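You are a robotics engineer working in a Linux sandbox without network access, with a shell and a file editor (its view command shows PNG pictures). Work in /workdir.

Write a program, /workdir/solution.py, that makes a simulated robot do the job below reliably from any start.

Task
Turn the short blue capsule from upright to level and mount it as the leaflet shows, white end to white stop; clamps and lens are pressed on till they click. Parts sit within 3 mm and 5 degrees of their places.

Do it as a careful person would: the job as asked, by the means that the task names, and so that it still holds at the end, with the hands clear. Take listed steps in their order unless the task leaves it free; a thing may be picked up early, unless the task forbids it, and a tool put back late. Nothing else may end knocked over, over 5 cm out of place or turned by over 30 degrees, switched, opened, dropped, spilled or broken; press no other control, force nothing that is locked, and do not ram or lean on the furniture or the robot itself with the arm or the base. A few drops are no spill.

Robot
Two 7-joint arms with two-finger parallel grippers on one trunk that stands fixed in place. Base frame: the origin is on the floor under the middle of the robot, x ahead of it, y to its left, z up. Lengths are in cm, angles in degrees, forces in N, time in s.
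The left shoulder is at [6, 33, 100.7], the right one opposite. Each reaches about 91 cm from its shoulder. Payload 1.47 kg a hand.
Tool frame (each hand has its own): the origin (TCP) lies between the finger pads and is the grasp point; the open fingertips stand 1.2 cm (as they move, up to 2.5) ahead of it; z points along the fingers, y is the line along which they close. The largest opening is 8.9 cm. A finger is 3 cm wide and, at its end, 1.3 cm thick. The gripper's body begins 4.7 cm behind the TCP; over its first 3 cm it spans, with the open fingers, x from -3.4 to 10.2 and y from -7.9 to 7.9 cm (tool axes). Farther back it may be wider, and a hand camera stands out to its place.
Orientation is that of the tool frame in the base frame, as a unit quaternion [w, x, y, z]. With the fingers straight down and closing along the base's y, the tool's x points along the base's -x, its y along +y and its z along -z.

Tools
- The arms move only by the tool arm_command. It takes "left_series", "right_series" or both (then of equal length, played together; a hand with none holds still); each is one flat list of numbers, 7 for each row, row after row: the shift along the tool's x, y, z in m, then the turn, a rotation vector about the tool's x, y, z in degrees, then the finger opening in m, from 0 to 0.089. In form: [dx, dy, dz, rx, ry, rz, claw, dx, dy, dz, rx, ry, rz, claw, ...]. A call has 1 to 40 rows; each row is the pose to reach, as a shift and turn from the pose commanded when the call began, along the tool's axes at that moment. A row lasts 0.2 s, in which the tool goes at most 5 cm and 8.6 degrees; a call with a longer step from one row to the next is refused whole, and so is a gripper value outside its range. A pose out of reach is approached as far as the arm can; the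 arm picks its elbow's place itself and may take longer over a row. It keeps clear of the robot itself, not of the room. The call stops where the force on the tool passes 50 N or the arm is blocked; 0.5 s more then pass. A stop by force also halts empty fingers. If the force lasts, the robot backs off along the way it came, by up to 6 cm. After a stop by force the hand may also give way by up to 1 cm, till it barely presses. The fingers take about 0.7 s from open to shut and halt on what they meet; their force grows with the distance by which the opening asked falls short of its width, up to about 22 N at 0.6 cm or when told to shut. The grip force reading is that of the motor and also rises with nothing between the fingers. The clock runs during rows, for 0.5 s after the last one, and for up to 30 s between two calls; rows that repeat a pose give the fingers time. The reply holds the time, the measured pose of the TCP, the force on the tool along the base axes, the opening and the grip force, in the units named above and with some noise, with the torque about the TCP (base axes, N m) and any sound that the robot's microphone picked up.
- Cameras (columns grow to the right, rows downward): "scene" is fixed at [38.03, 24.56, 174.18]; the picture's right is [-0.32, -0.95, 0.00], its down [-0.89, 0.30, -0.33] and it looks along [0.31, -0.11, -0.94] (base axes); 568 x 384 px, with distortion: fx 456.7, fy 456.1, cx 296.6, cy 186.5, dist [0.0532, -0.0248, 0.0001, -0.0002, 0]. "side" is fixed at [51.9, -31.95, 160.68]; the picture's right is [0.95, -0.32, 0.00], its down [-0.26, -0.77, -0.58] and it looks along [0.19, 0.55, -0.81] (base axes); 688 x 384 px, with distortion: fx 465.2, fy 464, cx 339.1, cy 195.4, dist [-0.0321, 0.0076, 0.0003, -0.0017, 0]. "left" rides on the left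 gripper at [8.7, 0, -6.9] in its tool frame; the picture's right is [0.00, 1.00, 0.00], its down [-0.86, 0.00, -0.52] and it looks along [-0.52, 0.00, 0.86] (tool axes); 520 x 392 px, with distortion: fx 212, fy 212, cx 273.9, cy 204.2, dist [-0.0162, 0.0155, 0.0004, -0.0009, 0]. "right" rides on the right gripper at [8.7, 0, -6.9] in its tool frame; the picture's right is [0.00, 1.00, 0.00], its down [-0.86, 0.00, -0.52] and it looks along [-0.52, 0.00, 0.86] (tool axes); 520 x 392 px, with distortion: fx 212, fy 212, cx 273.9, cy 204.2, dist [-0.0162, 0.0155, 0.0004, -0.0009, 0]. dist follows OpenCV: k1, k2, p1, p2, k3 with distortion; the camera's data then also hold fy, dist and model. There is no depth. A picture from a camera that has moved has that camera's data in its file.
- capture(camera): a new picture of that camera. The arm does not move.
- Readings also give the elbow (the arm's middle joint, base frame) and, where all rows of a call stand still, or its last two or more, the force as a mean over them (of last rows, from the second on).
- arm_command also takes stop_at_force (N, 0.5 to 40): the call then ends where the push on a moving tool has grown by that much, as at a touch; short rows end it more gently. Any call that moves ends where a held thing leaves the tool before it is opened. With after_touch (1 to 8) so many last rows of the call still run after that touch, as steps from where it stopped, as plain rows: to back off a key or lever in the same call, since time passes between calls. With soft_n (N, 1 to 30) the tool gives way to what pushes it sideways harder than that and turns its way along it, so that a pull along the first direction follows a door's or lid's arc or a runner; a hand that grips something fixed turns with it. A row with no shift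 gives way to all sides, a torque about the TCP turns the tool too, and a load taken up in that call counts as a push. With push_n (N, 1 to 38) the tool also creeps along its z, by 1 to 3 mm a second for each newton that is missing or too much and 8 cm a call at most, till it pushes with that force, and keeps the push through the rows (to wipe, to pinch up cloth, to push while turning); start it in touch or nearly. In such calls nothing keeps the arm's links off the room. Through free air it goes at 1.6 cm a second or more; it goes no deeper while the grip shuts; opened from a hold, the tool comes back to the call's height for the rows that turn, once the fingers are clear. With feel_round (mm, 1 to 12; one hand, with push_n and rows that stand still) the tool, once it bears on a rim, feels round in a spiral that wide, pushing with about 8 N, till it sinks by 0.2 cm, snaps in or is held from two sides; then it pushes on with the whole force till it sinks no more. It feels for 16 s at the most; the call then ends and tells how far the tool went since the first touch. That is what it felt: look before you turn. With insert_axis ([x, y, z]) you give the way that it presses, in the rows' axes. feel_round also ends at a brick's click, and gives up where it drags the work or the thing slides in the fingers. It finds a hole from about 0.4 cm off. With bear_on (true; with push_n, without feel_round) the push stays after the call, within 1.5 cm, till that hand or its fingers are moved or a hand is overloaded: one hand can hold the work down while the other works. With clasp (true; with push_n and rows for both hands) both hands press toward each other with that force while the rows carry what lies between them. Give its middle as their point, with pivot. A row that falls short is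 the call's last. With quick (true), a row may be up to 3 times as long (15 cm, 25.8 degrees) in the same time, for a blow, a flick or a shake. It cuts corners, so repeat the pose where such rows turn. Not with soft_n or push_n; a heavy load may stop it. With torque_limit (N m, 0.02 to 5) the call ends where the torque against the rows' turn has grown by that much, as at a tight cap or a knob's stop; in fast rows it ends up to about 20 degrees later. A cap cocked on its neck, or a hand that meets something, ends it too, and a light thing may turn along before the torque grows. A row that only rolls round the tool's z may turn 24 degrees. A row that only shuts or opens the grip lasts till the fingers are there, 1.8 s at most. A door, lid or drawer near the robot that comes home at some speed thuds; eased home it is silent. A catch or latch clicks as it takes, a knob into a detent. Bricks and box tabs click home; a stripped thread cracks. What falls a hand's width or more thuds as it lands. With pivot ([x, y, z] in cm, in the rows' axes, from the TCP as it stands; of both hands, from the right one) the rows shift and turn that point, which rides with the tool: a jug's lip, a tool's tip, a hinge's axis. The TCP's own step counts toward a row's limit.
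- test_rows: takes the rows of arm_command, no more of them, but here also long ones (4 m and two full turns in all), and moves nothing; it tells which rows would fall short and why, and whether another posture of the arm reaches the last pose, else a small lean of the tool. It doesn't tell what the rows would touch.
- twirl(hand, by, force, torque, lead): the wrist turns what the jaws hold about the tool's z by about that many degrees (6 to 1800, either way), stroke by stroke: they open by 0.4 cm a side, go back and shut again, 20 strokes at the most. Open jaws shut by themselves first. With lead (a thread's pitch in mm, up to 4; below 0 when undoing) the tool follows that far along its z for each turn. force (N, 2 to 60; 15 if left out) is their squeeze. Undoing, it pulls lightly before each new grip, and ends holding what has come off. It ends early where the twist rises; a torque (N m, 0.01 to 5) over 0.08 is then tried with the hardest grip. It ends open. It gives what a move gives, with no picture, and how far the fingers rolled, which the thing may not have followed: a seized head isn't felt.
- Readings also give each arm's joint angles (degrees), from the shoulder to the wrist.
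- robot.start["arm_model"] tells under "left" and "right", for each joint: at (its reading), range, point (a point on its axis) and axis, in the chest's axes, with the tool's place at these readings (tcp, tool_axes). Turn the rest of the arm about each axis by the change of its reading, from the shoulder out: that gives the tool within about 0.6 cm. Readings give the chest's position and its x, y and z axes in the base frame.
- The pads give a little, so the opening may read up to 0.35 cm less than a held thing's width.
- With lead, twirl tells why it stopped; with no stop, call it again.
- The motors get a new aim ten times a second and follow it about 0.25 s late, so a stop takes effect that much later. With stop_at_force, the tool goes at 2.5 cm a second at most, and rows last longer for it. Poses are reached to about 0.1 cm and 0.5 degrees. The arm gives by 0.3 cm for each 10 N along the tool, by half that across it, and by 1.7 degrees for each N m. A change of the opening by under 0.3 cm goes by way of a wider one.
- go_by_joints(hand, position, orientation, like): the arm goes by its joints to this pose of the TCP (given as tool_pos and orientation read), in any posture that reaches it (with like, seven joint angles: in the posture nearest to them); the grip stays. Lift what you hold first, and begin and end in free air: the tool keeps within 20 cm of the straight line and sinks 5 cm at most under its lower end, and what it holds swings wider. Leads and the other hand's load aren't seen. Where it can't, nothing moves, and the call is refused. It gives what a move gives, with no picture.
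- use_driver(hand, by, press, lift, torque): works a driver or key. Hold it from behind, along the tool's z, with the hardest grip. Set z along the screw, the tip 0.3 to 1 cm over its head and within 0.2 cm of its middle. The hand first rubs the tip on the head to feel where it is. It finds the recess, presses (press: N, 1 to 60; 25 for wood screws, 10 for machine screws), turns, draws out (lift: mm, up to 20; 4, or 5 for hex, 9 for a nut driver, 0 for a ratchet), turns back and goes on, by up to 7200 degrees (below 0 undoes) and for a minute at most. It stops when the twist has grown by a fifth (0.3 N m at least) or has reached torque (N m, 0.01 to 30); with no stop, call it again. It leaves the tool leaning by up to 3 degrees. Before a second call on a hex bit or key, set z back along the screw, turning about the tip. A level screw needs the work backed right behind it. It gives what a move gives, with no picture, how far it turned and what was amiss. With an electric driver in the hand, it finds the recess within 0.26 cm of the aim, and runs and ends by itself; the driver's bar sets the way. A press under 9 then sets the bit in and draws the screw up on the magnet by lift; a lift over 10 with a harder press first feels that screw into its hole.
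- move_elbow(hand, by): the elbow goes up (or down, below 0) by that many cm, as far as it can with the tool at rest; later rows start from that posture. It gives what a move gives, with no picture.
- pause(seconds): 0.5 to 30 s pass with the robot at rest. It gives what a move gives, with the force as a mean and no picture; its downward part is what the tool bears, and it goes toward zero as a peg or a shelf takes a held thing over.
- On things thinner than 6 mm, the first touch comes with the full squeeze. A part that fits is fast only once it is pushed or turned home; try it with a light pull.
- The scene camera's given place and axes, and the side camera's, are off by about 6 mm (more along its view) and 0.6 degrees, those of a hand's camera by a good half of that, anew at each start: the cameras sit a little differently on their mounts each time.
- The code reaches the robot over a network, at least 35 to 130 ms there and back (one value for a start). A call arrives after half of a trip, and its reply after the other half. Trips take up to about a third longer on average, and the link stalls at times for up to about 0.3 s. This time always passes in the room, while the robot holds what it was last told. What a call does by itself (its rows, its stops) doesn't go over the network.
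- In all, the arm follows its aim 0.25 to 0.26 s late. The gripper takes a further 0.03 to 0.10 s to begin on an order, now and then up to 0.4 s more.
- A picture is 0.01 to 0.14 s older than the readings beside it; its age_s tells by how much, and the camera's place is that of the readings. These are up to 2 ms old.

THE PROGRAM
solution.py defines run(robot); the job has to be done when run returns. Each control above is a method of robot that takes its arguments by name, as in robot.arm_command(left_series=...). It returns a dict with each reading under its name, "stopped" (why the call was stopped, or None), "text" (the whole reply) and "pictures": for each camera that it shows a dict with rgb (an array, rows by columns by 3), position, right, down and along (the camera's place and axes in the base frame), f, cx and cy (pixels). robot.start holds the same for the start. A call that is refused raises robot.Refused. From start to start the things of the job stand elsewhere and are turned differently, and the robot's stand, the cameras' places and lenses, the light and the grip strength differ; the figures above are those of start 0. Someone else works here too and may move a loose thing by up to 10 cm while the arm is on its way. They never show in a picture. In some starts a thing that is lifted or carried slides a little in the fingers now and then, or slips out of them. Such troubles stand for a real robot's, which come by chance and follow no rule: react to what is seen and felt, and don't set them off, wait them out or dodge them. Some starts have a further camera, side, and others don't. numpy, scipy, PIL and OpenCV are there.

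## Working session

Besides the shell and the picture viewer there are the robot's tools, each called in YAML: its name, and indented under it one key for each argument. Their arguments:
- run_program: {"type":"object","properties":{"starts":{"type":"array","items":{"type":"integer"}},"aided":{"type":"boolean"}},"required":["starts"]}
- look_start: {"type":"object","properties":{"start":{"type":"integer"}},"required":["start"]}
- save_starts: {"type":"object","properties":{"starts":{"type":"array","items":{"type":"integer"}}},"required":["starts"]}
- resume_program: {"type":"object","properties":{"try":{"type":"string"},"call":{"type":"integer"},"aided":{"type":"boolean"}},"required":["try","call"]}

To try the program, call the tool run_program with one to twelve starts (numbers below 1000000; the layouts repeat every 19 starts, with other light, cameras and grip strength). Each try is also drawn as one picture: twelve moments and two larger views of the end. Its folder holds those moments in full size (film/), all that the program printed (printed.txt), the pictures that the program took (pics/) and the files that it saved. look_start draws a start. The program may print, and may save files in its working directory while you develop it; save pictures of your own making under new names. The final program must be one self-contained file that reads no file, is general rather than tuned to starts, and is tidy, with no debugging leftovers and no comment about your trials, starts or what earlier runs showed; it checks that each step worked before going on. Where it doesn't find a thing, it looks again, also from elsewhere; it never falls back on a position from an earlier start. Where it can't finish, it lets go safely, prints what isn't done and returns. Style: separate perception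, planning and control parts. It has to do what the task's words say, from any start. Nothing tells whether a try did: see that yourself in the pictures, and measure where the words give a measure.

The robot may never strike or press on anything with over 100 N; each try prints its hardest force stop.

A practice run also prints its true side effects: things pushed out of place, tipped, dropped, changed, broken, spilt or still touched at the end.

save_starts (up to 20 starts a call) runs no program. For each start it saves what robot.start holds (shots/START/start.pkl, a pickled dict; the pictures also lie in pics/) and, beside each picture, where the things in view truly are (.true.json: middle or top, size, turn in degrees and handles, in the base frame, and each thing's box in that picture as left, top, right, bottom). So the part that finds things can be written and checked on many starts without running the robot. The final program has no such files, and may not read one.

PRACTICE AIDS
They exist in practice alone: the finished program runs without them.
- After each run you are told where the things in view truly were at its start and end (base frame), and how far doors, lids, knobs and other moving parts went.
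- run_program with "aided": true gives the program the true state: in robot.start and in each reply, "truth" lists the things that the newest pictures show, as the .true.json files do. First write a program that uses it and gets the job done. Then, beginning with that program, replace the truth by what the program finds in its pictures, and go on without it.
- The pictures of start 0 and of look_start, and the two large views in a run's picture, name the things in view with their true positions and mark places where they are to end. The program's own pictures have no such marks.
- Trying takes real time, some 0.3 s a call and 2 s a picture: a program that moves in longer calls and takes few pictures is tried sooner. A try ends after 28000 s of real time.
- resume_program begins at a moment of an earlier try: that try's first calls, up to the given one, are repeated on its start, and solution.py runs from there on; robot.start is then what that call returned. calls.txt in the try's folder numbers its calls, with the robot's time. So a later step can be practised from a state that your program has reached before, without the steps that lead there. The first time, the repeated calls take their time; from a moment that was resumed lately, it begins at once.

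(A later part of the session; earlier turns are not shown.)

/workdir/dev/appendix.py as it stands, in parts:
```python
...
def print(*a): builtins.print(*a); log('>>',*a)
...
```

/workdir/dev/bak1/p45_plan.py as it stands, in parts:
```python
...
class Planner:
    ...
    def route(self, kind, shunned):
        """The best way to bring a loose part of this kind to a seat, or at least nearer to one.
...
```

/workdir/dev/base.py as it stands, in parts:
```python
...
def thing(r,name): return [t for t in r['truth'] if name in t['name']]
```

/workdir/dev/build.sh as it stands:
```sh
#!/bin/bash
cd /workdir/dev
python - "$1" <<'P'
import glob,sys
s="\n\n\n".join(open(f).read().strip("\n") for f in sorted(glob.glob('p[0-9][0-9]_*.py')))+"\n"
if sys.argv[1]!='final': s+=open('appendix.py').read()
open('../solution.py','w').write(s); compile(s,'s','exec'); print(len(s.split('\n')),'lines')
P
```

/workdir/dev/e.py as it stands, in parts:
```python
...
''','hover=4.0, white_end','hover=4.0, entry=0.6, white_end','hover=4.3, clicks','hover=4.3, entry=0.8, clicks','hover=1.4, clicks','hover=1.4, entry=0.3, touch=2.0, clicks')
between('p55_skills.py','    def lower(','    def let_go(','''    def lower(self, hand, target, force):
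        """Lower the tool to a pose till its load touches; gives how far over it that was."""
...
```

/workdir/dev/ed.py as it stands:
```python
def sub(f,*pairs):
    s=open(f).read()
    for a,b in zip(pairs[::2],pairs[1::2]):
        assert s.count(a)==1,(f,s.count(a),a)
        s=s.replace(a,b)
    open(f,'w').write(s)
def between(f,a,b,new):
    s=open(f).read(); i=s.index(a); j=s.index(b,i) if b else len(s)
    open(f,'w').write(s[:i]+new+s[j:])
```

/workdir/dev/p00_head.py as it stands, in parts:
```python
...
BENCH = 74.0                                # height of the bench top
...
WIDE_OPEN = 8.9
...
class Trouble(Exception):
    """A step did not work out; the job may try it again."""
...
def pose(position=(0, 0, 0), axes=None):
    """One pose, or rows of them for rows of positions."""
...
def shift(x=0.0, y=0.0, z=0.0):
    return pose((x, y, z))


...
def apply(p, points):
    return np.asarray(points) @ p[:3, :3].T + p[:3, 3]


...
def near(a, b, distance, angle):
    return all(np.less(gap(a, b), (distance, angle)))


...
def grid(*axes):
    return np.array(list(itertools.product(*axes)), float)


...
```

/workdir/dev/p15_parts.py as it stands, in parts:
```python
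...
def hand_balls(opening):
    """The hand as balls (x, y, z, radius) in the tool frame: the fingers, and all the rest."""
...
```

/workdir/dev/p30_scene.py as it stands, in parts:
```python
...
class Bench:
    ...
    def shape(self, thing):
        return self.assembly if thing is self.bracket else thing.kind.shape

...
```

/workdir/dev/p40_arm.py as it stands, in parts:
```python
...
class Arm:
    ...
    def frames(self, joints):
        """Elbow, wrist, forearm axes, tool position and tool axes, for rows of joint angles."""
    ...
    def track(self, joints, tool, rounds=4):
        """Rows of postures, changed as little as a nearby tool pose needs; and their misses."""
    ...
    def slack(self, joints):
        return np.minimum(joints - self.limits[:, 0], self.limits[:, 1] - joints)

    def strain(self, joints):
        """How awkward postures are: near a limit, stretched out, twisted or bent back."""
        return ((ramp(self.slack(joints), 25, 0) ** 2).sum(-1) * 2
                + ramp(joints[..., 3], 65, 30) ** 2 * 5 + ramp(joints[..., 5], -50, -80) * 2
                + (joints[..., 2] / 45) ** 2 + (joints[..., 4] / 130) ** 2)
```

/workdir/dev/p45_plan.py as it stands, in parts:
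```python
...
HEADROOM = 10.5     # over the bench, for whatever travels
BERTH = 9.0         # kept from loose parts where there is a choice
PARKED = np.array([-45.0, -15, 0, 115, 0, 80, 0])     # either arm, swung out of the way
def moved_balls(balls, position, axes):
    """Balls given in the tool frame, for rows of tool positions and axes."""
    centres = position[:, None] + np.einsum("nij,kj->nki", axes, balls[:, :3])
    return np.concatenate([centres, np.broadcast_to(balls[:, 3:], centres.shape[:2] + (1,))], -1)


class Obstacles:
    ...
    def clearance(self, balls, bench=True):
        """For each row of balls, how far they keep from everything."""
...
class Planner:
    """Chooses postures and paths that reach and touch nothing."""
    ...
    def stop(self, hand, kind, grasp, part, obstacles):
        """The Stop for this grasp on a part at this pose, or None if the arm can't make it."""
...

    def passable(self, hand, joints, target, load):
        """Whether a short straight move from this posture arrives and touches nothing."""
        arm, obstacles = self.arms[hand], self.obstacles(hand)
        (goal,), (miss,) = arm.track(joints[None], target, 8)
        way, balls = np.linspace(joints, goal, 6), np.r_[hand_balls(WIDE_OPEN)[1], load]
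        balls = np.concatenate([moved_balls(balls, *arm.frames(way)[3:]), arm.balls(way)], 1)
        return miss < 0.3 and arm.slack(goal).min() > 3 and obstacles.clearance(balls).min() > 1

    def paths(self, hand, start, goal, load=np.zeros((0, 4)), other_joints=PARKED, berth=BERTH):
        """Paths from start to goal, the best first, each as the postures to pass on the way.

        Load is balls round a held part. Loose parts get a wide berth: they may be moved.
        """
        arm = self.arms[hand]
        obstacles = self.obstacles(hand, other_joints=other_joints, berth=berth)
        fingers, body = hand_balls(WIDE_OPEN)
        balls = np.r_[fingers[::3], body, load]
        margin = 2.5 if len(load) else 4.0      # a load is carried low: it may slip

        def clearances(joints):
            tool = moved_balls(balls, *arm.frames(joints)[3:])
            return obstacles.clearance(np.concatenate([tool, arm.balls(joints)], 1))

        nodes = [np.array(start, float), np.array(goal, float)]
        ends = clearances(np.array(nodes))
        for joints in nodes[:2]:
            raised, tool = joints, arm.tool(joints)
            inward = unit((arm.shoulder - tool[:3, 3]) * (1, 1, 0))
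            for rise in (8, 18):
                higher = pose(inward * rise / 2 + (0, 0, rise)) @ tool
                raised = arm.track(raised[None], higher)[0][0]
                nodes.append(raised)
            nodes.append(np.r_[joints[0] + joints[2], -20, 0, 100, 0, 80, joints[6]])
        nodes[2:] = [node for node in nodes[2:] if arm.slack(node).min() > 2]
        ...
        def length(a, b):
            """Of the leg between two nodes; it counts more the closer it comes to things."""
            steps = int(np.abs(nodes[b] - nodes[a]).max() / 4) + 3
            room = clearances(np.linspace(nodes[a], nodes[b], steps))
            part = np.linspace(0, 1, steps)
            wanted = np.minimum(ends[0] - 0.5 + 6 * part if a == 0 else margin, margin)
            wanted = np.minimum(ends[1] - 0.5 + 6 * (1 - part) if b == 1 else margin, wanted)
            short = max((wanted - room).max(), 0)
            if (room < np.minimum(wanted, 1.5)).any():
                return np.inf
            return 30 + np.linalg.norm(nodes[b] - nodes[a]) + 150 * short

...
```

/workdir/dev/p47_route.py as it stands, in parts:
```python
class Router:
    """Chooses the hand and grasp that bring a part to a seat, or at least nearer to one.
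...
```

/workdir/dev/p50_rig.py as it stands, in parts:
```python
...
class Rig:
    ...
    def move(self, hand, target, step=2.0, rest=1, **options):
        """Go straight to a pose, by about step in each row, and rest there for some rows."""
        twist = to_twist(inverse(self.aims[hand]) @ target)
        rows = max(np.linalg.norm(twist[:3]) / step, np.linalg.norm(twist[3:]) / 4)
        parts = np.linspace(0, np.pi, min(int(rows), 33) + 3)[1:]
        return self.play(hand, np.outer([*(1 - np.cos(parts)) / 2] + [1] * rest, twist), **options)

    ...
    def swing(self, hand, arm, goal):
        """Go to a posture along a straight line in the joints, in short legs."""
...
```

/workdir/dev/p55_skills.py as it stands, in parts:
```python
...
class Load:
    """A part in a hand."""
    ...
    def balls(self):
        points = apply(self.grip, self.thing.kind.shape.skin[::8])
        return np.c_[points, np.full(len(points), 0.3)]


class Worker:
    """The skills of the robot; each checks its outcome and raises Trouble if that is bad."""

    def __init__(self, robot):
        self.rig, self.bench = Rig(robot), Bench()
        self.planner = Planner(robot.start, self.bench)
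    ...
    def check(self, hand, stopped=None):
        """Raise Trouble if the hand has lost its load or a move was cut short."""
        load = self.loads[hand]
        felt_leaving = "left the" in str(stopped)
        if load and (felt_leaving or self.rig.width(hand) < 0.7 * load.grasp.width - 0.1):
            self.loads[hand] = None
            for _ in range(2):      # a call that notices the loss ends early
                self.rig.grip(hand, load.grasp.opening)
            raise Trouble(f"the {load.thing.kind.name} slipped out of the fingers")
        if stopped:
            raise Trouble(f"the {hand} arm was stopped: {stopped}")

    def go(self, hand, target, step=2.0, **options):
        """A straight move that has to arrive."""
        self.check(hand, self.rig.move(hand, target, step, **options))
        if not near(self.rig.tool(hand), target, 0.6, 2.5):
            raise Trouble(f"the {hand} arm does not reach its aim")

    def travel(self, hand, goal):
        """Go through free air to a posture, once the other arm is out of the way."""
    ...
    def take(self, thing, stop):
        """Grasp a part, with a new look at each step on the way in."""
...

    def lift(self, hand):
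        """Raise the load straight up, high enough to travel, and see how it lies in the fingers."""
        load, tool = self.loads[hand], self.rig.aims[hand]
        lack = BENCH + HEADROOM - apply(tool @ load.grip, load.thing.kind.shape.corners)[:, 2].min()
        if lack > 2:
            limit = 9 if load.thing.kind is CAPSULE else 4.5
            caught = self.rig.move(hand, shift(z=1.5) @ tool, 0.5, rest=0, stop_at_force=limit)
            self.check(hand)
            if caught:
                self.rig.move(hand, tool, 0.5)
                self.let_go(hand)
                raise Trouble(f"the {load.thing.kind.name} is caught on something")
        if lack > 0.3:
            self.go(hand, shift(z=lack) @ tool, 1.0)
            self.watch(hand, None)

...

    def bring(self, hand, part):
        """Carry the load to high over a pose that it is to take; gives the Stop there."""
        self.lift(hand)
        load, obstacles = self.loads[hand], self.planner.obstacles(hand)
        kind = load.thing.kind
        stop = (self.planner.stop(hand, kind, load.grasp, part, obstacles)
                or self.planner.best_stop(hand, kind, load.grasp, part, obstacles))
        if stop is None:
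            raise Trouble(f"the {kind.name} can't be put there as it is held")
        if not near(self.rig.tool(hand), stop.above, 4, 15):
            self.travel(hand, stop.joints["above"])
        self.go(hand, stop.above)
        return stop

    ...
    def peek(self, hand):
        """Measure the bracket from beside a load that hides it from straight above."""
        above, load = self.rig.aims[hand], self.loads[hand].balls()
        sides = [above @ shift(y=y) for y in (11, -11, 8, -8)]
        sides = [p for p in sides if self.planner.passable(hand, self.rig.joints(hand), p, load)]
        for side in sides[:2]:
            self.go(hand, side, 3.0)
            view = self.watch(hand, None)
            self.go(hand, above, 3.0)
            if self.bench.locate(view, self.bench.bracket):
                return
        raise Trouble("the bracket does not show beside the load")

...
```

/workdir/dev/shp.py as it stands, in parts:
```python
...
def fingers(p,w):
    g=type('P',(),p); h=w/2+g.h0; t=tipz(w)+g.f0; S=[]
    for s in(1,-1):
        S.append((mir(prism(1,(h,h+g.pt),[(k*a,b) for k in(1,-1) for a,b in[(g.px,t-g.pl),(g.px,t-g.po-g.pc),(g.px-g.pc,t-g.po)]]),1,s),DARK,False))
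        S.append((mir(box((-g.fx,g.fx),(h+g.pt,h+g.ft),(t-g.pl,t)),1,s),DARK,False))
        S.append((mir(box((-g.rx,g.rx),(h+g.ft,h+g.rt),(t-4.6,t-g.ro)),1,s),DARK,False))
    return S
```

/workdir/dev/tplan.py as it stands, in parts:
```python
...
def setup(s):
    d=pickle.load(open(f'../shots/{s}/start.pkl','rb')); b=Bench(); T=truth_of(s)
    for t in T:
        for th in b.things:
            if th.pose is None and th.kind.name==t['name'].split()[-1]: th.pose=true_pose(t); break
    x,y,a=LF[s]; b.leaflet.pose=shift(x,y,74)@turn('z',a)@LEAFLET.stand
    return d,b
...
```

View /workdir/m1.png

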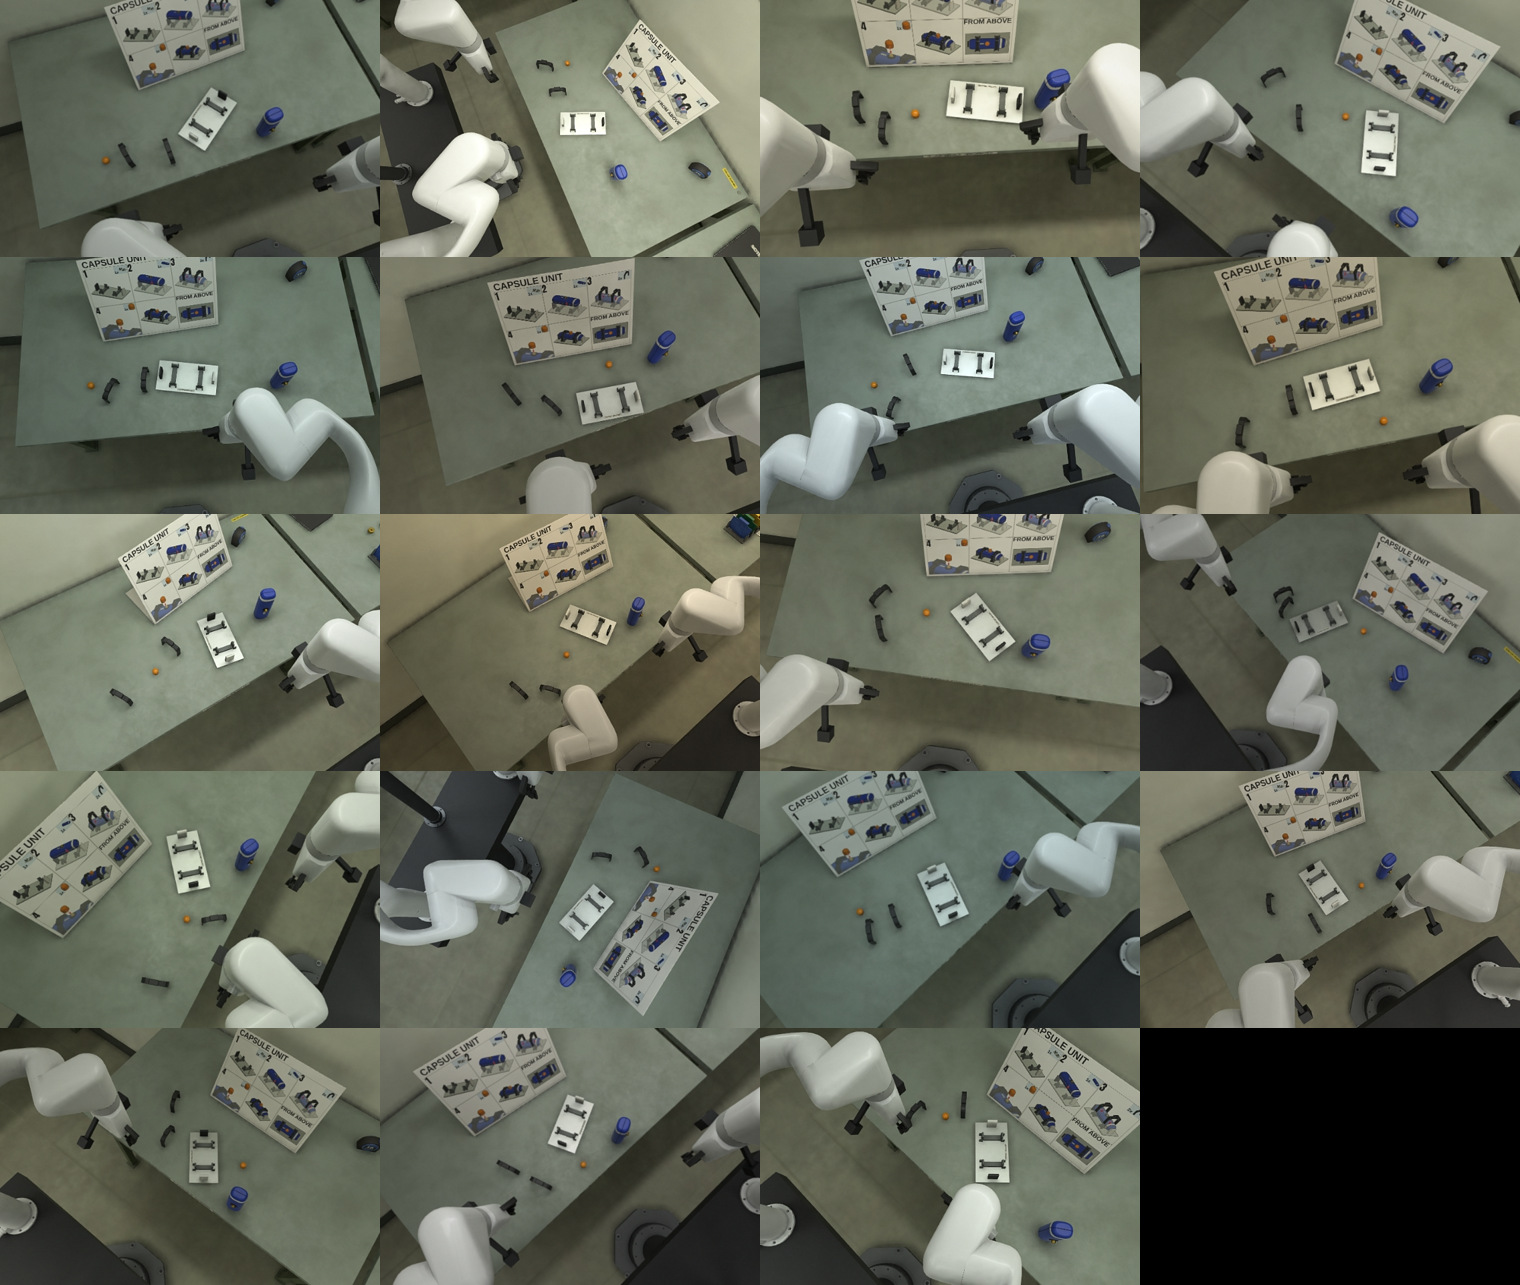

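```bash
cd /workdir/dev; python - <<'P'
from ed import *
sub('p45_plan.py',
'''BERTH = 9.0 ''','''SKIM = 3.0          # over the bench, for a tall load while it is tipped over
INLAND = 66.0       # from this x on, the bench's front edge is well away
BERTH = 9.0 ''',
'''    def passable(self, hand, joints, target, load):
        """Whether a short straight move from this posture arrives and touches nothing."""
        arm, obstacles = self.arms[hand], self.obstacles(hand)
        (goal,), (miss,) = arm.track(joints[None], target, 8)
        way, balls = np.linspace(joints, goal, 6), np.r_[hand_balls(WIDE_OPEN)[1], load]
        balls = np.concatenate([moved_balls(balls, *arm.frames(way)[3:]), arm.balls(way)], 1)
        return miss < 0.3 and arm.slack(goal).min() > 3 and obstacles.clearance(balls).min() > 1
''','''    def clearances(self, hand, postures, load, obstacles):
        """How far an arm, its hand and its load keep from things in each of these postures."""
        arm, (fingers, body) = self.arms[hand], hand_balls(WIDE_OPEN)
        tool = moved_balls(np.r_[fingers[::3], body, load], *arm.frames(postures)[3:])
        return obstacles.clearance(np.concatenate([tool, arm.balls(postures)], 1))

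    def nudged(self, hand, joints, target):
        """The posture nearest to this one for a tool pose close by, or None."""
        arm = self.arms[hand]
        (posture,), (miss,) = arm.track(joints[None], target, 8)
        return posture if miss < 0.3 and arm.slack(posture).min() > 3 else None

    def passable(self, hand, start, goal, load, obstacles, margin):
        """Whether a short move from one posture to another, if that exists, touches nothing."""
        if goal is None:
            return False
        room = self.clearances(hand, np.linspace(start, goal, 7), load, obstacles)
        return room[1:].min() > min(margin, max(room[0] - 0.2, 0.5))

    def skimming_path(self, hand, start, goal, load):
        """Postures that turn a load on its way to goal, low and away from the edge; or None."""
        arm, obstacles = self.arms[hand], self.obstacles(hand, berth=BERTH)
        first, last = (apply(arm.tool(joints), load[:, :3]).mean(0) for joints in (start, goal))
        legs = int((np.abs(goal - start) / ([20] * 6 + [40])).max()) + 2
        path = [start]
        for part in np.arange(legs) / legs:
            joints = start + (goal - start) * part
            tool, spot = arm.tool(joints), first + (last - first) * part ** 2
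            points = apply(tool, load[:, :3])
            offset = np.r_[(spot - points.mean(0))[:2], BENCH + SKIM - points[:, 2].min()]
            inward = np.clip(INLAND - spot[0], 0, 8)
            targets = (pose(offset + (x, 0, z)) @ tool
                       for z, x in grid((0, 1.5, 3, 5, 7.5, 10), (inward, inward / 2, 0)))
            postures = (self.nudged(hand, joints, target) for target in targets)
            path.append(next((posture for posture in postures
                              if self.passable(hand, path[-1], posture, load, obstacles, 2)), None))
            if path[-1] is None:
                return None
        return path[1:] + [goal] if self.passable(hand, path[-1], goal, load, obstacles, 2) else None
''',
'''        fingers, body = hand_balls(WIDE_OPEN)
        balls = np.r_[fingers[::3], body, load]
        margin = 2.5 if len(load) else 4.0      # a load is carried low: it may slip

        def clearances(joints):
            tool = moved_balls(balls, *arm.frames(joints)[3:])
            return obstacles.clearance(np.concatenate([tool, arm.balls(joints)], 1))

        nodes = [np.array(start, float), np.array(goal, float)]
        ends = clearances(np.array(nodes))
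''','''        margin = 2.5 if len(load) else 4.0      # a load is carried low: it may slip
        nodes = [np.array(start, float), np.array(goal, float)]
        ends = self.clearances(hand, np.array(nodes), load, obstacles)
''',
'''            room = clearances(np.linspace(nodes[a], nodes[b], steps))
''','''            room = self.clearances(hand, np.linspace(nodes[a], nodes[b], steps), load, obstacles)
''')
P
cat > tskim.py <<'P'
import sys; A=sys.argv[1:]; sys.argv=sys.argv[:1]
src=open('tplan.py').read().split("if __name__")[0]; exec(src)
def prof(P,h,path,load):
    arm=P.arms[h]; out=[]
    for j in path:
        T=arm.tool(j); pts=apply(T,load[:,:3]); ax=np.linalg.svd(pts-pts.mean(0))[2][0]
        out.append(f"({pts.mean(0)[0]:.0f},{pts.mean(0)[1]:.0f} h{pts[:,2].min()-74:.1f} e{np.degrees(np.arcsin(abs(ax[2]))):.0f})")
    return ' '.join(out)
for s in range(int(A[0]),int(A[1])):
    d,b=setup(s); P=Planner(d,b); th=b.parts[0]
    r=Router(P,th,collections.Counter()).route(); h=r.take.hand; th.pose=None
    load=Load(th,r.take.grasp).balls(); arm=P.arms[h]
    q0=P.nudged(h,r.take.joints['above'],shift(z=SKIM)@r.take.part@r.take.grasp.tool)
    t0=time.time(); p=P.skimming_path(h,q0,r.leave.joints['above'],load)
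    print(s,h[0],'SEAT' if r.seat is not None else 'DOWN','%.1fs'%(time.time()-t0), p and prof(P,h,[q0]+p,load), p and np.abs(np.diff([q0]+p,axis=0)).max(0).round().astype(int), p and arm.strain(np.array(p)).max().round(1))
P
export OMP_NUM_THREADS=1 OPENBLAS_NUM_THREADS=1; ./build.sh; python tskim.py 0 10 > n0.txt 2>&1 & python tskim.py 10 19 > n1.txt 2>&1; wait; cat n0.txt n1.txt
```

```text
2400 lines
0 l SEAT 0.2s (61,-7 h3.0 e89) (66,-7 h3.0 e89) (66,-7 h3.0 e78) (66,-6 h3.0 e66) (66,-4 h3.0 e53) (66,-1 h3.0 e40) (66,2 h3.0 e26) (68,6 h6.0 e13) (70,10 h10.5 e0) [ 9  6  4 14 23  7  7] 0.7
1 r SEAT 0.3s (72,-38 h3.0 e89) (72,-38 h3.0 e89) (72,-38 h3.0 e71) (72,-37 h3.0 e54) (71,-35 h3.0 e40) (71,-32 h3.0 e29) (70,-28 h3.0 e20) (70,-23 h8.0 e13) (69,-18 h8.0 e6) (68,-12 h10.5 e0) [10  4 10  4 11 11 38] 0.3
2 l SEAT 0.3s (62,-14 h3.0 e89) (66,-14 h3.0 e89) (66,-14 h3.0 e79) (66,-12 h3.0 e66) (64,-11 h3.0 e54) (64,-8 h3.0 e41) (63,-5 h6.0 e27) (66,-1 h8.0 e14) (63,3 h10.5 e0) [ 8 16  2 28 20 15 11] 5.1
3 l DOWN 0.1s (55,-27 h3.0 e89) (59,-27 h3.0 e89) (63,-28 h3.0 e61) (64,-28 h3.0 e35) (61,-30 h3.0 e14) (59,-32 h10.5 e0) [ 8 13  7 29 16 24 27] 5.0
4 r SEAT 0.2s None None None
5 r SEAT 0.4s (71,-23 h3.0 e89) (71,-23 h3.0 e89) (70,-22 h4.5 e77) (69,-21 h4.5 e62) (68,-18 h6.0 e45) (66,-14 h8.0 e29) (66,-9 h6.0 e13) (61,-3 h10.5 e0) [11  9  9 10 18 16 19] 0.3
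6 r DOWN 0.1s (76,-23 h3.0 e89) (76,-23 h3.0 e89) (76,-23 h3.0 e64) (75,-23 h3.0 e41) (74,-23 h3.0 e25) (73,-24 h3.0 e16) (71,-25 h3.0 e13) (69,-26 h3.0 e14) (67,-27 h3.0 e14) (66,-28 h3.0 e9) (61,-29 h10.5 e0) [ 7  7  4 12  6 15 38] 0.4
7 r SEAT 0.4s (63,-23 h3.0 e89) (66,-23 h3.0 e89) (66,-23 h3.0 e67) (66,-21 h3.0 e46) (66,-20 h3.0 e26) (66,-17 h6.0 e10) (66,-14 h6.0 e3) (66,-10 h8.0 e9) (67,-5 h8.0 e8) (69,1 h10.5 e0) [ 5  7  5 17 18 13 21] 1.6
8 r SEAT 0.1s (74,-34 h3.0 e89) (74,-34 h3.0 e89) (74,-33 h3.0 e73) (74,-32 h3.0 e54) (74,-29 h3.0 e35) (73,-25 h3.0 e18) (73,-20 h6.0 e5) (72,-14 h10.5 e0) [18  5 15 10 31 19 28] 0.3
9 r DOWN 0.1s (62,-27 h3.0 e89) (66,-27 h3.0 e89) (66,-27 h3.0 e84) (66,-27 h3.0 e80) (66,-28 h3.0 e78) (66,-28 h3.0 e72) (66,-29 h3.0 e62) (66,-29 h3.0 e48) (66,-30 h3.0 e31) (66,-31 h3.0 e15) (61,-32 h10.5 e0) [ 9 13  4 14 17 15 19] 1.2
10 l DOWN 0.1s (61,-23 h3.0 e89) (66,-23 h3.0 e89) (66,-24 h3.0 e66) (66,-25 h3.0 e44) (66,-26 h3.0 e25) (63,-29 h3.0 e10) (59,-32 h10.5 e0) [ 4 10  3 14 13 11 20] 4.0
11 r DOWN 0.1s (73,-24 h3.0 e89) (73,-24 h3.0 e89) (73,-23 h3.0 e76) (72,-22 h3.0 e60) (71,-20 h3.0 e44) (69,-18 h3.0 e28) (67,-15 h3.0 e14) (66,-11 h4.5 e4) (61,-6 h10.5 e0) [ 1 13  1 13 18  5 22] 0.7
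12 l DOWN 0.1s (56,-24 h3.0 e89) (64,-24 h3.0 e89) (64,-25 h3.0 e60) (65,-26 h3.0 e34) (66,-28 h3.0 e12) (59,-32 h10.5 e0) [ 9 15  6 21 13 12 34] 2.1
13 r SEAT 0.3s (66,-32 h3.0 e89) (66,-32 h3.0 e89) (66,-32 h3.0 e67) (66,-31 h3.0 e47) (66,-29 h3.0 e30) (66,-27 h3.0 e18) (65,-24 h4.5 e9) (66,-20 h6.0 e4) (66,-16 h8.0 e1) (63,-10 h10.5 e0) [14  6 14  7 14 16 48] 0.7
14 l SEAT 0.1s None None None
15 l SEAT 0.3s (60,-23 h3.0 e89) (66,-23 h3.0 e89) (63,-22 h4.5 e62) (66,-20 h4.5 e38) (66,-15 h4.5 e17) (66,-8 h4.5 e4) (67,0 h10.5 e0) [10 16  2 29  9 13 37] 5.2
16 l SEAT 0.4s (55,-25 h3.0 e89) (55,-25 h3.0 e89) (55,-24 h4.5 e67) (56,-23 h4.5 e46) (61,-20 h4.5 e27) (62,-16 h4.5 e12) (66,-12 h6.0 e2) (62,-6 h10.5 e0) [ 4 20  4 27  6  4 36] 2.7
17 l DOWN 0.4s (55,-12 h3.0 e89) (63,-12 h3.0 e89) (59,-10 h3.0 e72) (56,-4 h8.0 e52) (57,5 h6.0 e32) (62,17 h13.0 e13) (61,34 h10.5 e0) [26 11  7 26 17 25 27] 4.3
18 r DOWN 0.1s (61,-29 h3.0 e89) (66,-29 h3.0 e89) (66,-29 h3.0 e88) (66,-29 h3.0 e82) (66,-29 h3.0 e73) (66,-28 h3.0 e62) (66,-28 h3.0 e48) (66,-27 h3.0 e33) (66,-26 h3.0 e17) (60,-26 h10.5 e0) [ 8 14  4 20 16 15 16] 0.3
```

```bash
cd /workdir/dev; cat > t7.py <<'P'
import sys; A=sys.argv[1:]; sys.argv=sys.argv[:1]
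src=open('tplan.py').read().split("if __name__")[0]; exec(src)
for s in map(int,A):
    d,b=setup(s); P=Planner(d,b); th=b.parts[0]
    r=Router(P,th,collections.Counter()).route(); h=r.take.hand; th.pose=None
    load=Load(th,r.take.grasp).balls(); arm=P.arms[h]
    q0=P.nudged(h,r.take.joints['above'],shift(z=SKIM)@r.take.part@r.take.grasp.tool)
    print(s,q0.round(),r.leave.joints['above'].round(),[(t.kind.name,t.pose[:2,3]) for t in b.things if t.pose is not None],r.take.part[:3,3])
    f=P.passable
    def g(hand,a,z,load,obs,m):
        ok=f(hand,a,z,load,obs,m)
        if ok or z is None: print('  ',ok,z is not None and arm.tool(z)[:3,3])
        else: print('     no',arm.tool(z)[:3,3],P.clearances(hand,np.linspace(a,z,7),load,obs).round(1))
        return ok
    P.passable=g
    P.skimming_path(h,q0,r.leave.joints['above'],load)
P
export OMP_NUM_THREADS=1 OPENBLAS_NUM_THREADS=1; python t7.py 4 > n0.txt & python t7.py 14 > n1.txt; wait; (head -3 n0.txt; tail -8 n0.txt; head -3 n1.txt; tail -8 n1.txt) | cut -c1-330
```

```text
4 [ -7.  13.  -3. 131. 137.  29.  28.] [ 11.  33.   4.  92.  35.  47. -88.] [('leaflet', array([86.,  1.])), ('bracket', array([67.5, -8. ])), ('clamp', array([64.5, 18. ])), ('clamp', array([67.4,  6.4])), ('lens', array([67.4, 25.2]))] [ 62.89 -39.02  82.48]
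   True [ 65.32 -39.21  86.8 ]
   True [ 65.45 -38.85  86.67]
     no [ 66.13 -17.33  85.62] [2.2 1.6 0.9 1.  1.5 2.3 2.9]
     no [ 66.13 -17.33  85.62] [2.2 1.6 0.9 1.  1.5 2.3 2.9]
     no [ 66.13 -17.33  88.12] [2.2 1.7 1.7 2.2 3.2 4.3 5.4]
     no [ 66.13 -17.33  88.12] [2.2 1.7 1.7 2.2 3.2 4.3 5.4]
     no [ 66.13 -17.33  88.12] [2.2 1.7 1.7 2.2 3.2 4.3 5.4]
     no [ 66.13 -17.33  90.62] [2.2 1.9 2.4 3.4 4.8 6.3 7.8]
     no [ 66.13 -17.33  90.62] [2.2 1.9 2.4 3.4 4.8 6.3 7.8]
     no [ 66.13 -17.33  90.62] [2.2 1.9 2.4 3.4 4.8 6.3 7.8]
14 [  46.   60.   25.   83. -127.   85.  136.] [28. 54.  1. 52. -1. 74. 10.] [('leaflet', array([93.5,  2. ])), ('bracket', array([66.9, -0.3])), ('clamp', array([73.2, 26.2])), ('clamp', array([71.8, 17. ])), ('lens', array([81.6, 24.7]))] [ 56.7  -21.4   82.48]
   True [ 64.2  -21.4   85.48]
   True [ 64.17 -20.93  85.29]
   False False
   False False
   False False
   False False
   False False
   False False
   False False
   False False
```

```bash
cd /workdir/dev; python - <<'P'
from ed import *
between('p45_plan.py','    def passable(','    def paths(',
'''    def passable(self, hand, start, goal, load, obstacles):
        """Whether a short move from one posture to another keeps clear of things."""
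        room = self.clearances(hand, np.linspace(start, goal, 7), load, obstacles)
        return room[1:].min() > np.clip(room[0] - 0.2, 0.5, 1.8) and room[-1] > 1.8

    def low_postures(self, hand, joints, load, spot):
        """(cost, posture) pairs with the load turned as in this posture, low and toward a spot."""
        arm = self.arms[hand]
        tool = arm.tool(joints)
        points = apply(tool, load[:, :3])
        middle, inland = points.mean(0), spot + (np.clip(INLAND - spot[0], 0, 8), 0, 0)
        for place, rise in itertools.product((inland, (inland + spot) / 2, (spot + middle) / 2),
                                             (0, 1.5, 3, 5, 7.5, 10)):
            offset = shift(*(place - middle)[:2], BENCH + SKIM + rise - points[:, 2].min())
            posture = self.nudged(hand, joints, offset @ tool)
            if posture is not None:
                yield rise + max(INLAND - place[0], 0) / 2 + arm.strain(posture), posture

    def skimming_path(self, hand, start, goal, load):
        """Postures that turn a load on its way to goal, low and away from the edge; or None."""
        arm, obstacles = self.arms[hand], self.obstacles(hand, berth=BERTH)
        first, last = (apply(arm.tool(joints), load[:, :3]).mean(0) for joints in (start, goal))
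        legs = int((np.abs(goal - start) / ([20] * 6 + [40])).max()) + 2
        stages = [self.low_postures(hand, start + (goal - start) * part, load,
                                    first + (last - first) * part ** 2)
                  for part in np.arange(legs) / legs]
        ways = [(0.0, [start])]     # (cost, postures) up to each posture of a stage, the best first
        for stage in stages + [[(0.0, goal)]]:
            longer = (next(((total + cost, way + [posture]) for total, way in ways
                            if self.passable(hand, way[-1], posture, load, obstacles)), None)
                      for cost, posture in stage)
            ways = sorted(filter(None, longer), key=lambda pair: pair[0])
        return ways[0][1][1:] if ways else None

''')
P
export OMP_NUM_THREADS=1 OPENBLAS_NUM_THREADS=1; ./build.sh; python tskim.py 0 10 > n0.txt 2>&1 & python tskim.py 10 19 > n1.txt 2>&1; wait; cat n0.txt n1.txt
```

```text
2406 lines
0 l SEAT 2.6s (61,-7 h3.0 e89) (66,-7 h3.0 e89) (66,-7 h3.0 e78) (66,-6 h3.0 e66) (66,-4 h3.0 e53) (66,-1 h3.0 e40) (66,2 h3.0 e26) (68,6 h6.0 e13) (70,10 h10.5 e0) [ 9  6  4 14 23  7  7] 0.7
1 r SEAT 2.0s (72,-38 h3.0 e89) (72,-38 h3.0 e89) (72,-38 h3.0 e71) (72,-37 h3.0 e54) (71,-35 h3.0 e40) (71,-32 h3.0 e29) (70,-28 h3.0 e20) (70,-23 h8.0 e13) (69,-16 h8.0 e6) (68,-12 h10.5 e0) [10  4 10  4 11 11 39] 0.3
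2 l SEAT 2.4s (62,-14 h3.0 e89) (66,-14 h3.0 e89) (66,-14 h3.0 e79) (64,-12 h3.0 e66) (64,-11 h3.0 e54) (64,-8 h3.0 e41) (64,-5 h6.0 e27) (66,-1 h8.0 e14) (63,3 h10.5 e0) [ 8 14  2 25 20 11 11] 5.0
3 l DOWN 0.5s (55,-27 h3.0 e89) (59,-27 h3.0 e89) (60,-28 h3.0 e61) (60,-29 h3.0 e36) (61,-30 h3.0 e14) (59,-32 h10.5 e0) [ 6  8  6 13 11 12 27] 1.6
4 r SEAT 1.5s (63,-39 h3.0 e89) (66,-39 h3.0 e89) (66,-38 h3.0 e67) (66,-37 h3.0 e45) (66,-34 h3.0 e25) (66,-29 h3.0 e8) (66,-24 h6.0 e2) (67,-14 h8.0 e5) (67,-9 h10.5 e0) [ 8  5  3  9 19  9 23] 1.1
5 r SEAT 1.7s (71,-23 h3.0 e89) (71,-23 h3.0 e89) (72,-23 h3.0 e77) (72,-23 h4.5 e62) (71,-20 h4.5 e45) (68,-16 h6.0 e29) (66,-9 h6.0 e13) (61,-3 h10.5 e0) [ 6  5  5  8 15 16 15] 0.3
6 r DOWN 0.9s (76,-23 h3.0 e89) (76,-23 h3.0 e89) (77,-24 h3.0 e64) (77,-25 h3.0 e41) (76,-27 h3.0 e25) (74,-27 h3.0 e16) (72,-28 h3.0 e13) (69,-26 h3.0 e14) (67,-27 h3.0 e14) (66,-28 h3.0 e9) (61,-29 h10.5 e0) [ 4  7  2 12  3 16 36] 0.3
7 r SEAT 2.2s (63,-23 h3.0 e89) (66,-23 h3.0 e89) (66,-23 h3.0 e67) (66,-21 h3.0 e46) (66,-20 h3.0 e26) (66,-17 h4.5 e10) (66,-14 h8.0 e3) (66,-10 h6.0 e9) (67,-5 h8.0 e8) (69,1 h10.5 e0) [ 5  7  6 17 18 13 21] 1.6
8 r SEAT 1.3s (74,-34 h3.0 e89) (74,-34 h3.0 e89) (76,-30 h3.0 e73) (76,-25 h3.0 e54) (76,-21 h3.0 e35) (73,-25 h3.0 e18) (73,-20 h6.0 e5) (72,-14 h10.5 e0) [18  3 15 10 23 19 27] 0.2
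9 r DOWN 1.2s (62,-27 h3.0 e89) (66,-27 h3.0 e89) (66,-27 h3.0 e84) (66,-27 h3.0 e80) (66,-28 h3.0 e78) (66,-28 h3.0 e72) (66,-29 h3.0 e62) (66,-29 h3.0 e48) (66,-30 h3.0 e31) (66,-31 h3.0 e15) (61,-32 h10.5 e0) [ 9 13  4 14 17 15 19] 1.2
10 l DOWN 1.3s (61,-23 h3.0 e89) (66,-23 h3.0 e89) (66,-24 h3.0 e66) (64,-25 h3.0 e44) (63,-26 h3.0 e25) (63,-29 h3.0 e10) (59,-32 h10.5 e0) [ 4 10  3 14 13  6 20] 1.6
11 r DOWN 0.9s (73,-24 h3.0 e89) (73,-24 h3.0 e89) (73,-23 h3.0 e76) (72,-22 h3.0 e60) (71,-20 h3.0 e44) (69,-18 h3.0 e28) (67,-15 h3.0 e14) (66,-11 h4.5 e4) (61,-6 h10.5 e0) [ 1 13  1 13 18  5 22] 0.7
12 l DOWN 0.7s (56,-24 h3.0 e89) (64,-24 h3.0 e89) (64,-25 h3.0 e60) (65,-26 h3.0 e34) (66,-28 h3.0 e12) (59,-32 h10.5 e0) [ 9 15  6 21 13 12 34] 2.1
13 r SEAT 1.9s (66,-32 h3.0 e89) (66,-32 h3.0 e89) (66,-32 h3.0 e67) (67,-29 h3.0 e47) (68,-26 h3.0 e30) (67,-24 h3.0 e18) (66,-24 h4.5 e9) (66,-20 h6.0 e4) (66,-16 h8.0 e1) (63,-10 h10.5 e0) [ 9  6 10  7  7 15 40] 0.4
14 l SEAT 1.0s (57,-21 h3.0 e89) (65,-21 h3.0 e89) (65,-21 h3.0 e76) (61,-14 h3.0 e61) (62,-11 h3.0 e45) (62,-8 h3.0 e31) (63,-5 h4.5 e17) (64,-4 h6.0 e6) (66,-2 h8.0 e0) (68,-1 h10.5 e0) [ 7 14  4 23 19 10 27] 3.7
15 l SEAT 1.7s (60,-23 h3.0 e89) (63,-23 h4.5 e89) (62,-20 h4.5 e62) (64,-20 h4.5 e38) (66,-15 h4.5 e17) (66,-8 h4.5 e4) (67,0 h10.5 e0) [10 14  3 21  9 13 32] 1.6
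16 l SEAT 1.7s (55,-25 h3.0 e89) (55,-25 h3.0 e89) (56,-23 h4.5 e67) (57,-21 h4.5 e46) (58,-18 h4.5 e27) (62,-16 h4.5 e12) (66,-12 h6.0 e2) (62,-6 h10.5 e0) [ 4 20  3 27  6  4 36] 1.3
17 l DOWN 0.9s (55,-12 h3.0 e89) (63,-12 h3.0 e89) (59,-10 h4.5 e72) (59,4 h8.0 e52) (60,13 h10.5 e32) (62,17 h10.5 e13) (61,34 h10.5 e0) [25 18  6 27 18 27 27] 2.3
18 r DOWN 0.8s (61,-29 h3.0 e89) (66,-29 h3.0 e89) (66,-29 h3.0 e88) (66,-29 h3.0 e82) (66,-29 h3.0 e73) (66,-28 h3.0 e62) (66,-28 h3.0 e48) (66,-27 h3.0 e33) (66,-26 h3.0 e17) (60,-26 h10.5 e0) [ 8 14  4 20 16 15 16] 0.3
```

```bash
cd /workdir/dev; python - <<'P'
from ed import *
sub('p45_plan.py',
'''    def passable(self, hand, start, goal, load, obstacles):
        """Whether a short move from one posture to another keeps clear of things."""
        room = self.clearances(hand, np.linspace(start, goal, 7), load, obstacles)
        return room[1:].min() > np.clip(room[0] - 0.2, 0.5, 1.8) and room[-1] > 1.8
''','''    def passable(self, hand, start, goal, load, obstacles, margin=1.8):
        """Whether a short move from one posture to another keeps clear of things."""
        room = self.clearances(hand, np.linspace(start, goal, 7), load, obstacles)
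        return room[1:].min() > np.clip(room[0] - 0.2, 0.5, margin) and room[-1] > margin

    def within_reach(self, hand, joints, target, load):
        """Whether a short straight move from this posture arrives and touches nothing."""
        goal = self.nudged(hand, joints, target)
        return goal is not None and self.passable(hand, joints, goal, load, self.obstacles(hand), 1)
''',
'''"""Postures that turn a load on its way to goal, low and away from the edge; or None."""''',
'''"""Postures that turn a load on its way to goal, low and away from the edge, if any."""''',
'''        return ways[0][1][1:] if ways else None
''','''        return ways[0][1][1:] if ways else []
''')
sub('p55_skills.py',
'''        sides = [p for p in sides if self.planner.passable(hand, self.rig.joints(hand), p, load)]
''','''        joints = self.rig.joints(hand)
        sides = [side for side in sides if self.planner.within_reach(hand, joints, side, load)]
''',
'''        self.check(hand, self.rig.move(hand, target, step, **options))
        if not near(self.rig.tool(hand), target, 0.6, 2.5):
            raise Trouble(f"the {hand} arm does not reach its aim")
''','''        for _ in range(2):
            self.check(hand, self.rig.move(hand, target, step, **options))
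            if near(self.rig.tool(hand), target, 0.6, 2.5):
                return
            if np.linalg.norm(self.rig.force) > 5:
                break
        raise Trouble(f"the {hand} arm does not reach its aim")
''',
'''"""A straight move that has to arrive."""''','''"""A straight move that has to arrive; a miss is made good unless it bears on something."""''',
'''    def lift(self, hand):
        """Raise the load straight up, high enough to travel, and see how it lies in the fingers."""
        load, tool = self.loads[hand], self.rig.aims[hand]
        lack = BENCH + HEADROOM - apply(tool @ load.grip, load.thing.kind.shape.corners)[:, 2].min()
''','''    def lift(self, hand, fully=False):
        """Raise the load straight up, high enough to travel, and see how it lies in the fingers.

        A tall load is only raised off the bench, unless fully.
        """
        load, tool = self.loads[hand], self.rig.aims[hand]
        height = SKIM if load.is_tall(tool) and not fully else HEADROOM
        lack = BENCH + height - load.heights(tool).min()
''',
'''        if not near(self.rig.tool(hand), stop.above, 4, 15):
            self.travel(hand, stop.joints["above"])
''','''        if load.is_tall(self.rig.tool(hand)):       # let fall from high up, it would tumble far
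            goal, arm = stop.joints["above"], self.planner.arms[hand]
            for joints in self.planner.skimming_path(hand, self.rig.joints(hand), goal, load.balls()):
                self.check(hand, self.rig.swing(hand, arm, joints))
        if not near(self.rig.tool(hand), stop.above, 4, 15):
            self.lift(hand, fully=True)
            self.travel(hand, stop.joints["above"])
''',
'''        return np.c_[points, np.full(len(points), 0.3)]
''','''        return np.c_[points, np.full(len(points), 0.3)]

    def heights(self, tool):
        return apply(tool @ self.grip, self.thing.kind.shape.corners)[:, 2]

    def is_tall(self, tool):
        return np.ptp(self.heights(tool)) > HEADROOM
''')
sub('p55_skills.py',
'''        if load.is_tall(self.rig.tool(hand)):       # let fall from high up, it would tumble far
            goal, arm = stop.joints["above"], self.planner.arms[hand]
            for joints in self.planner.skimming_path(hand, self.rig.joints(hand), goal, load.balls()):
                self.check(hand, self.rig.swing(hand, arm, joints))
''','''        if load.is_tall(self.rig.tool(hand)):
            self.tip_over(hand, stop.joints["above"])
''',
'''    def bring(self, hand, part):''','''    def tip_over(self, hand, goal):
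        """Take a tall load to a posture close over the bench, where there is room for that."""
        load, arm = self.loads[hand].balls(), self.planner.arms[hand]
        for joints in self.planner.skimming_path(hand, self.rig.joints(hand), goal, load):
            self.check(hand, self.rig.swing(hand, arm, joints))

    def bring(self, hand, part):''')
sub('p55_skills.py','''"""Take a tall load to a posture close over the bench, where there is room for that."""''',
'''"""Go to a posture with a tall load kept close over the bench, if there is room for that."""''')
P
awk 'length>100 {print FILENAME":"FNR": "length}' p[0-9]*.py; ./build.sh
```

```text
2435 lines
```

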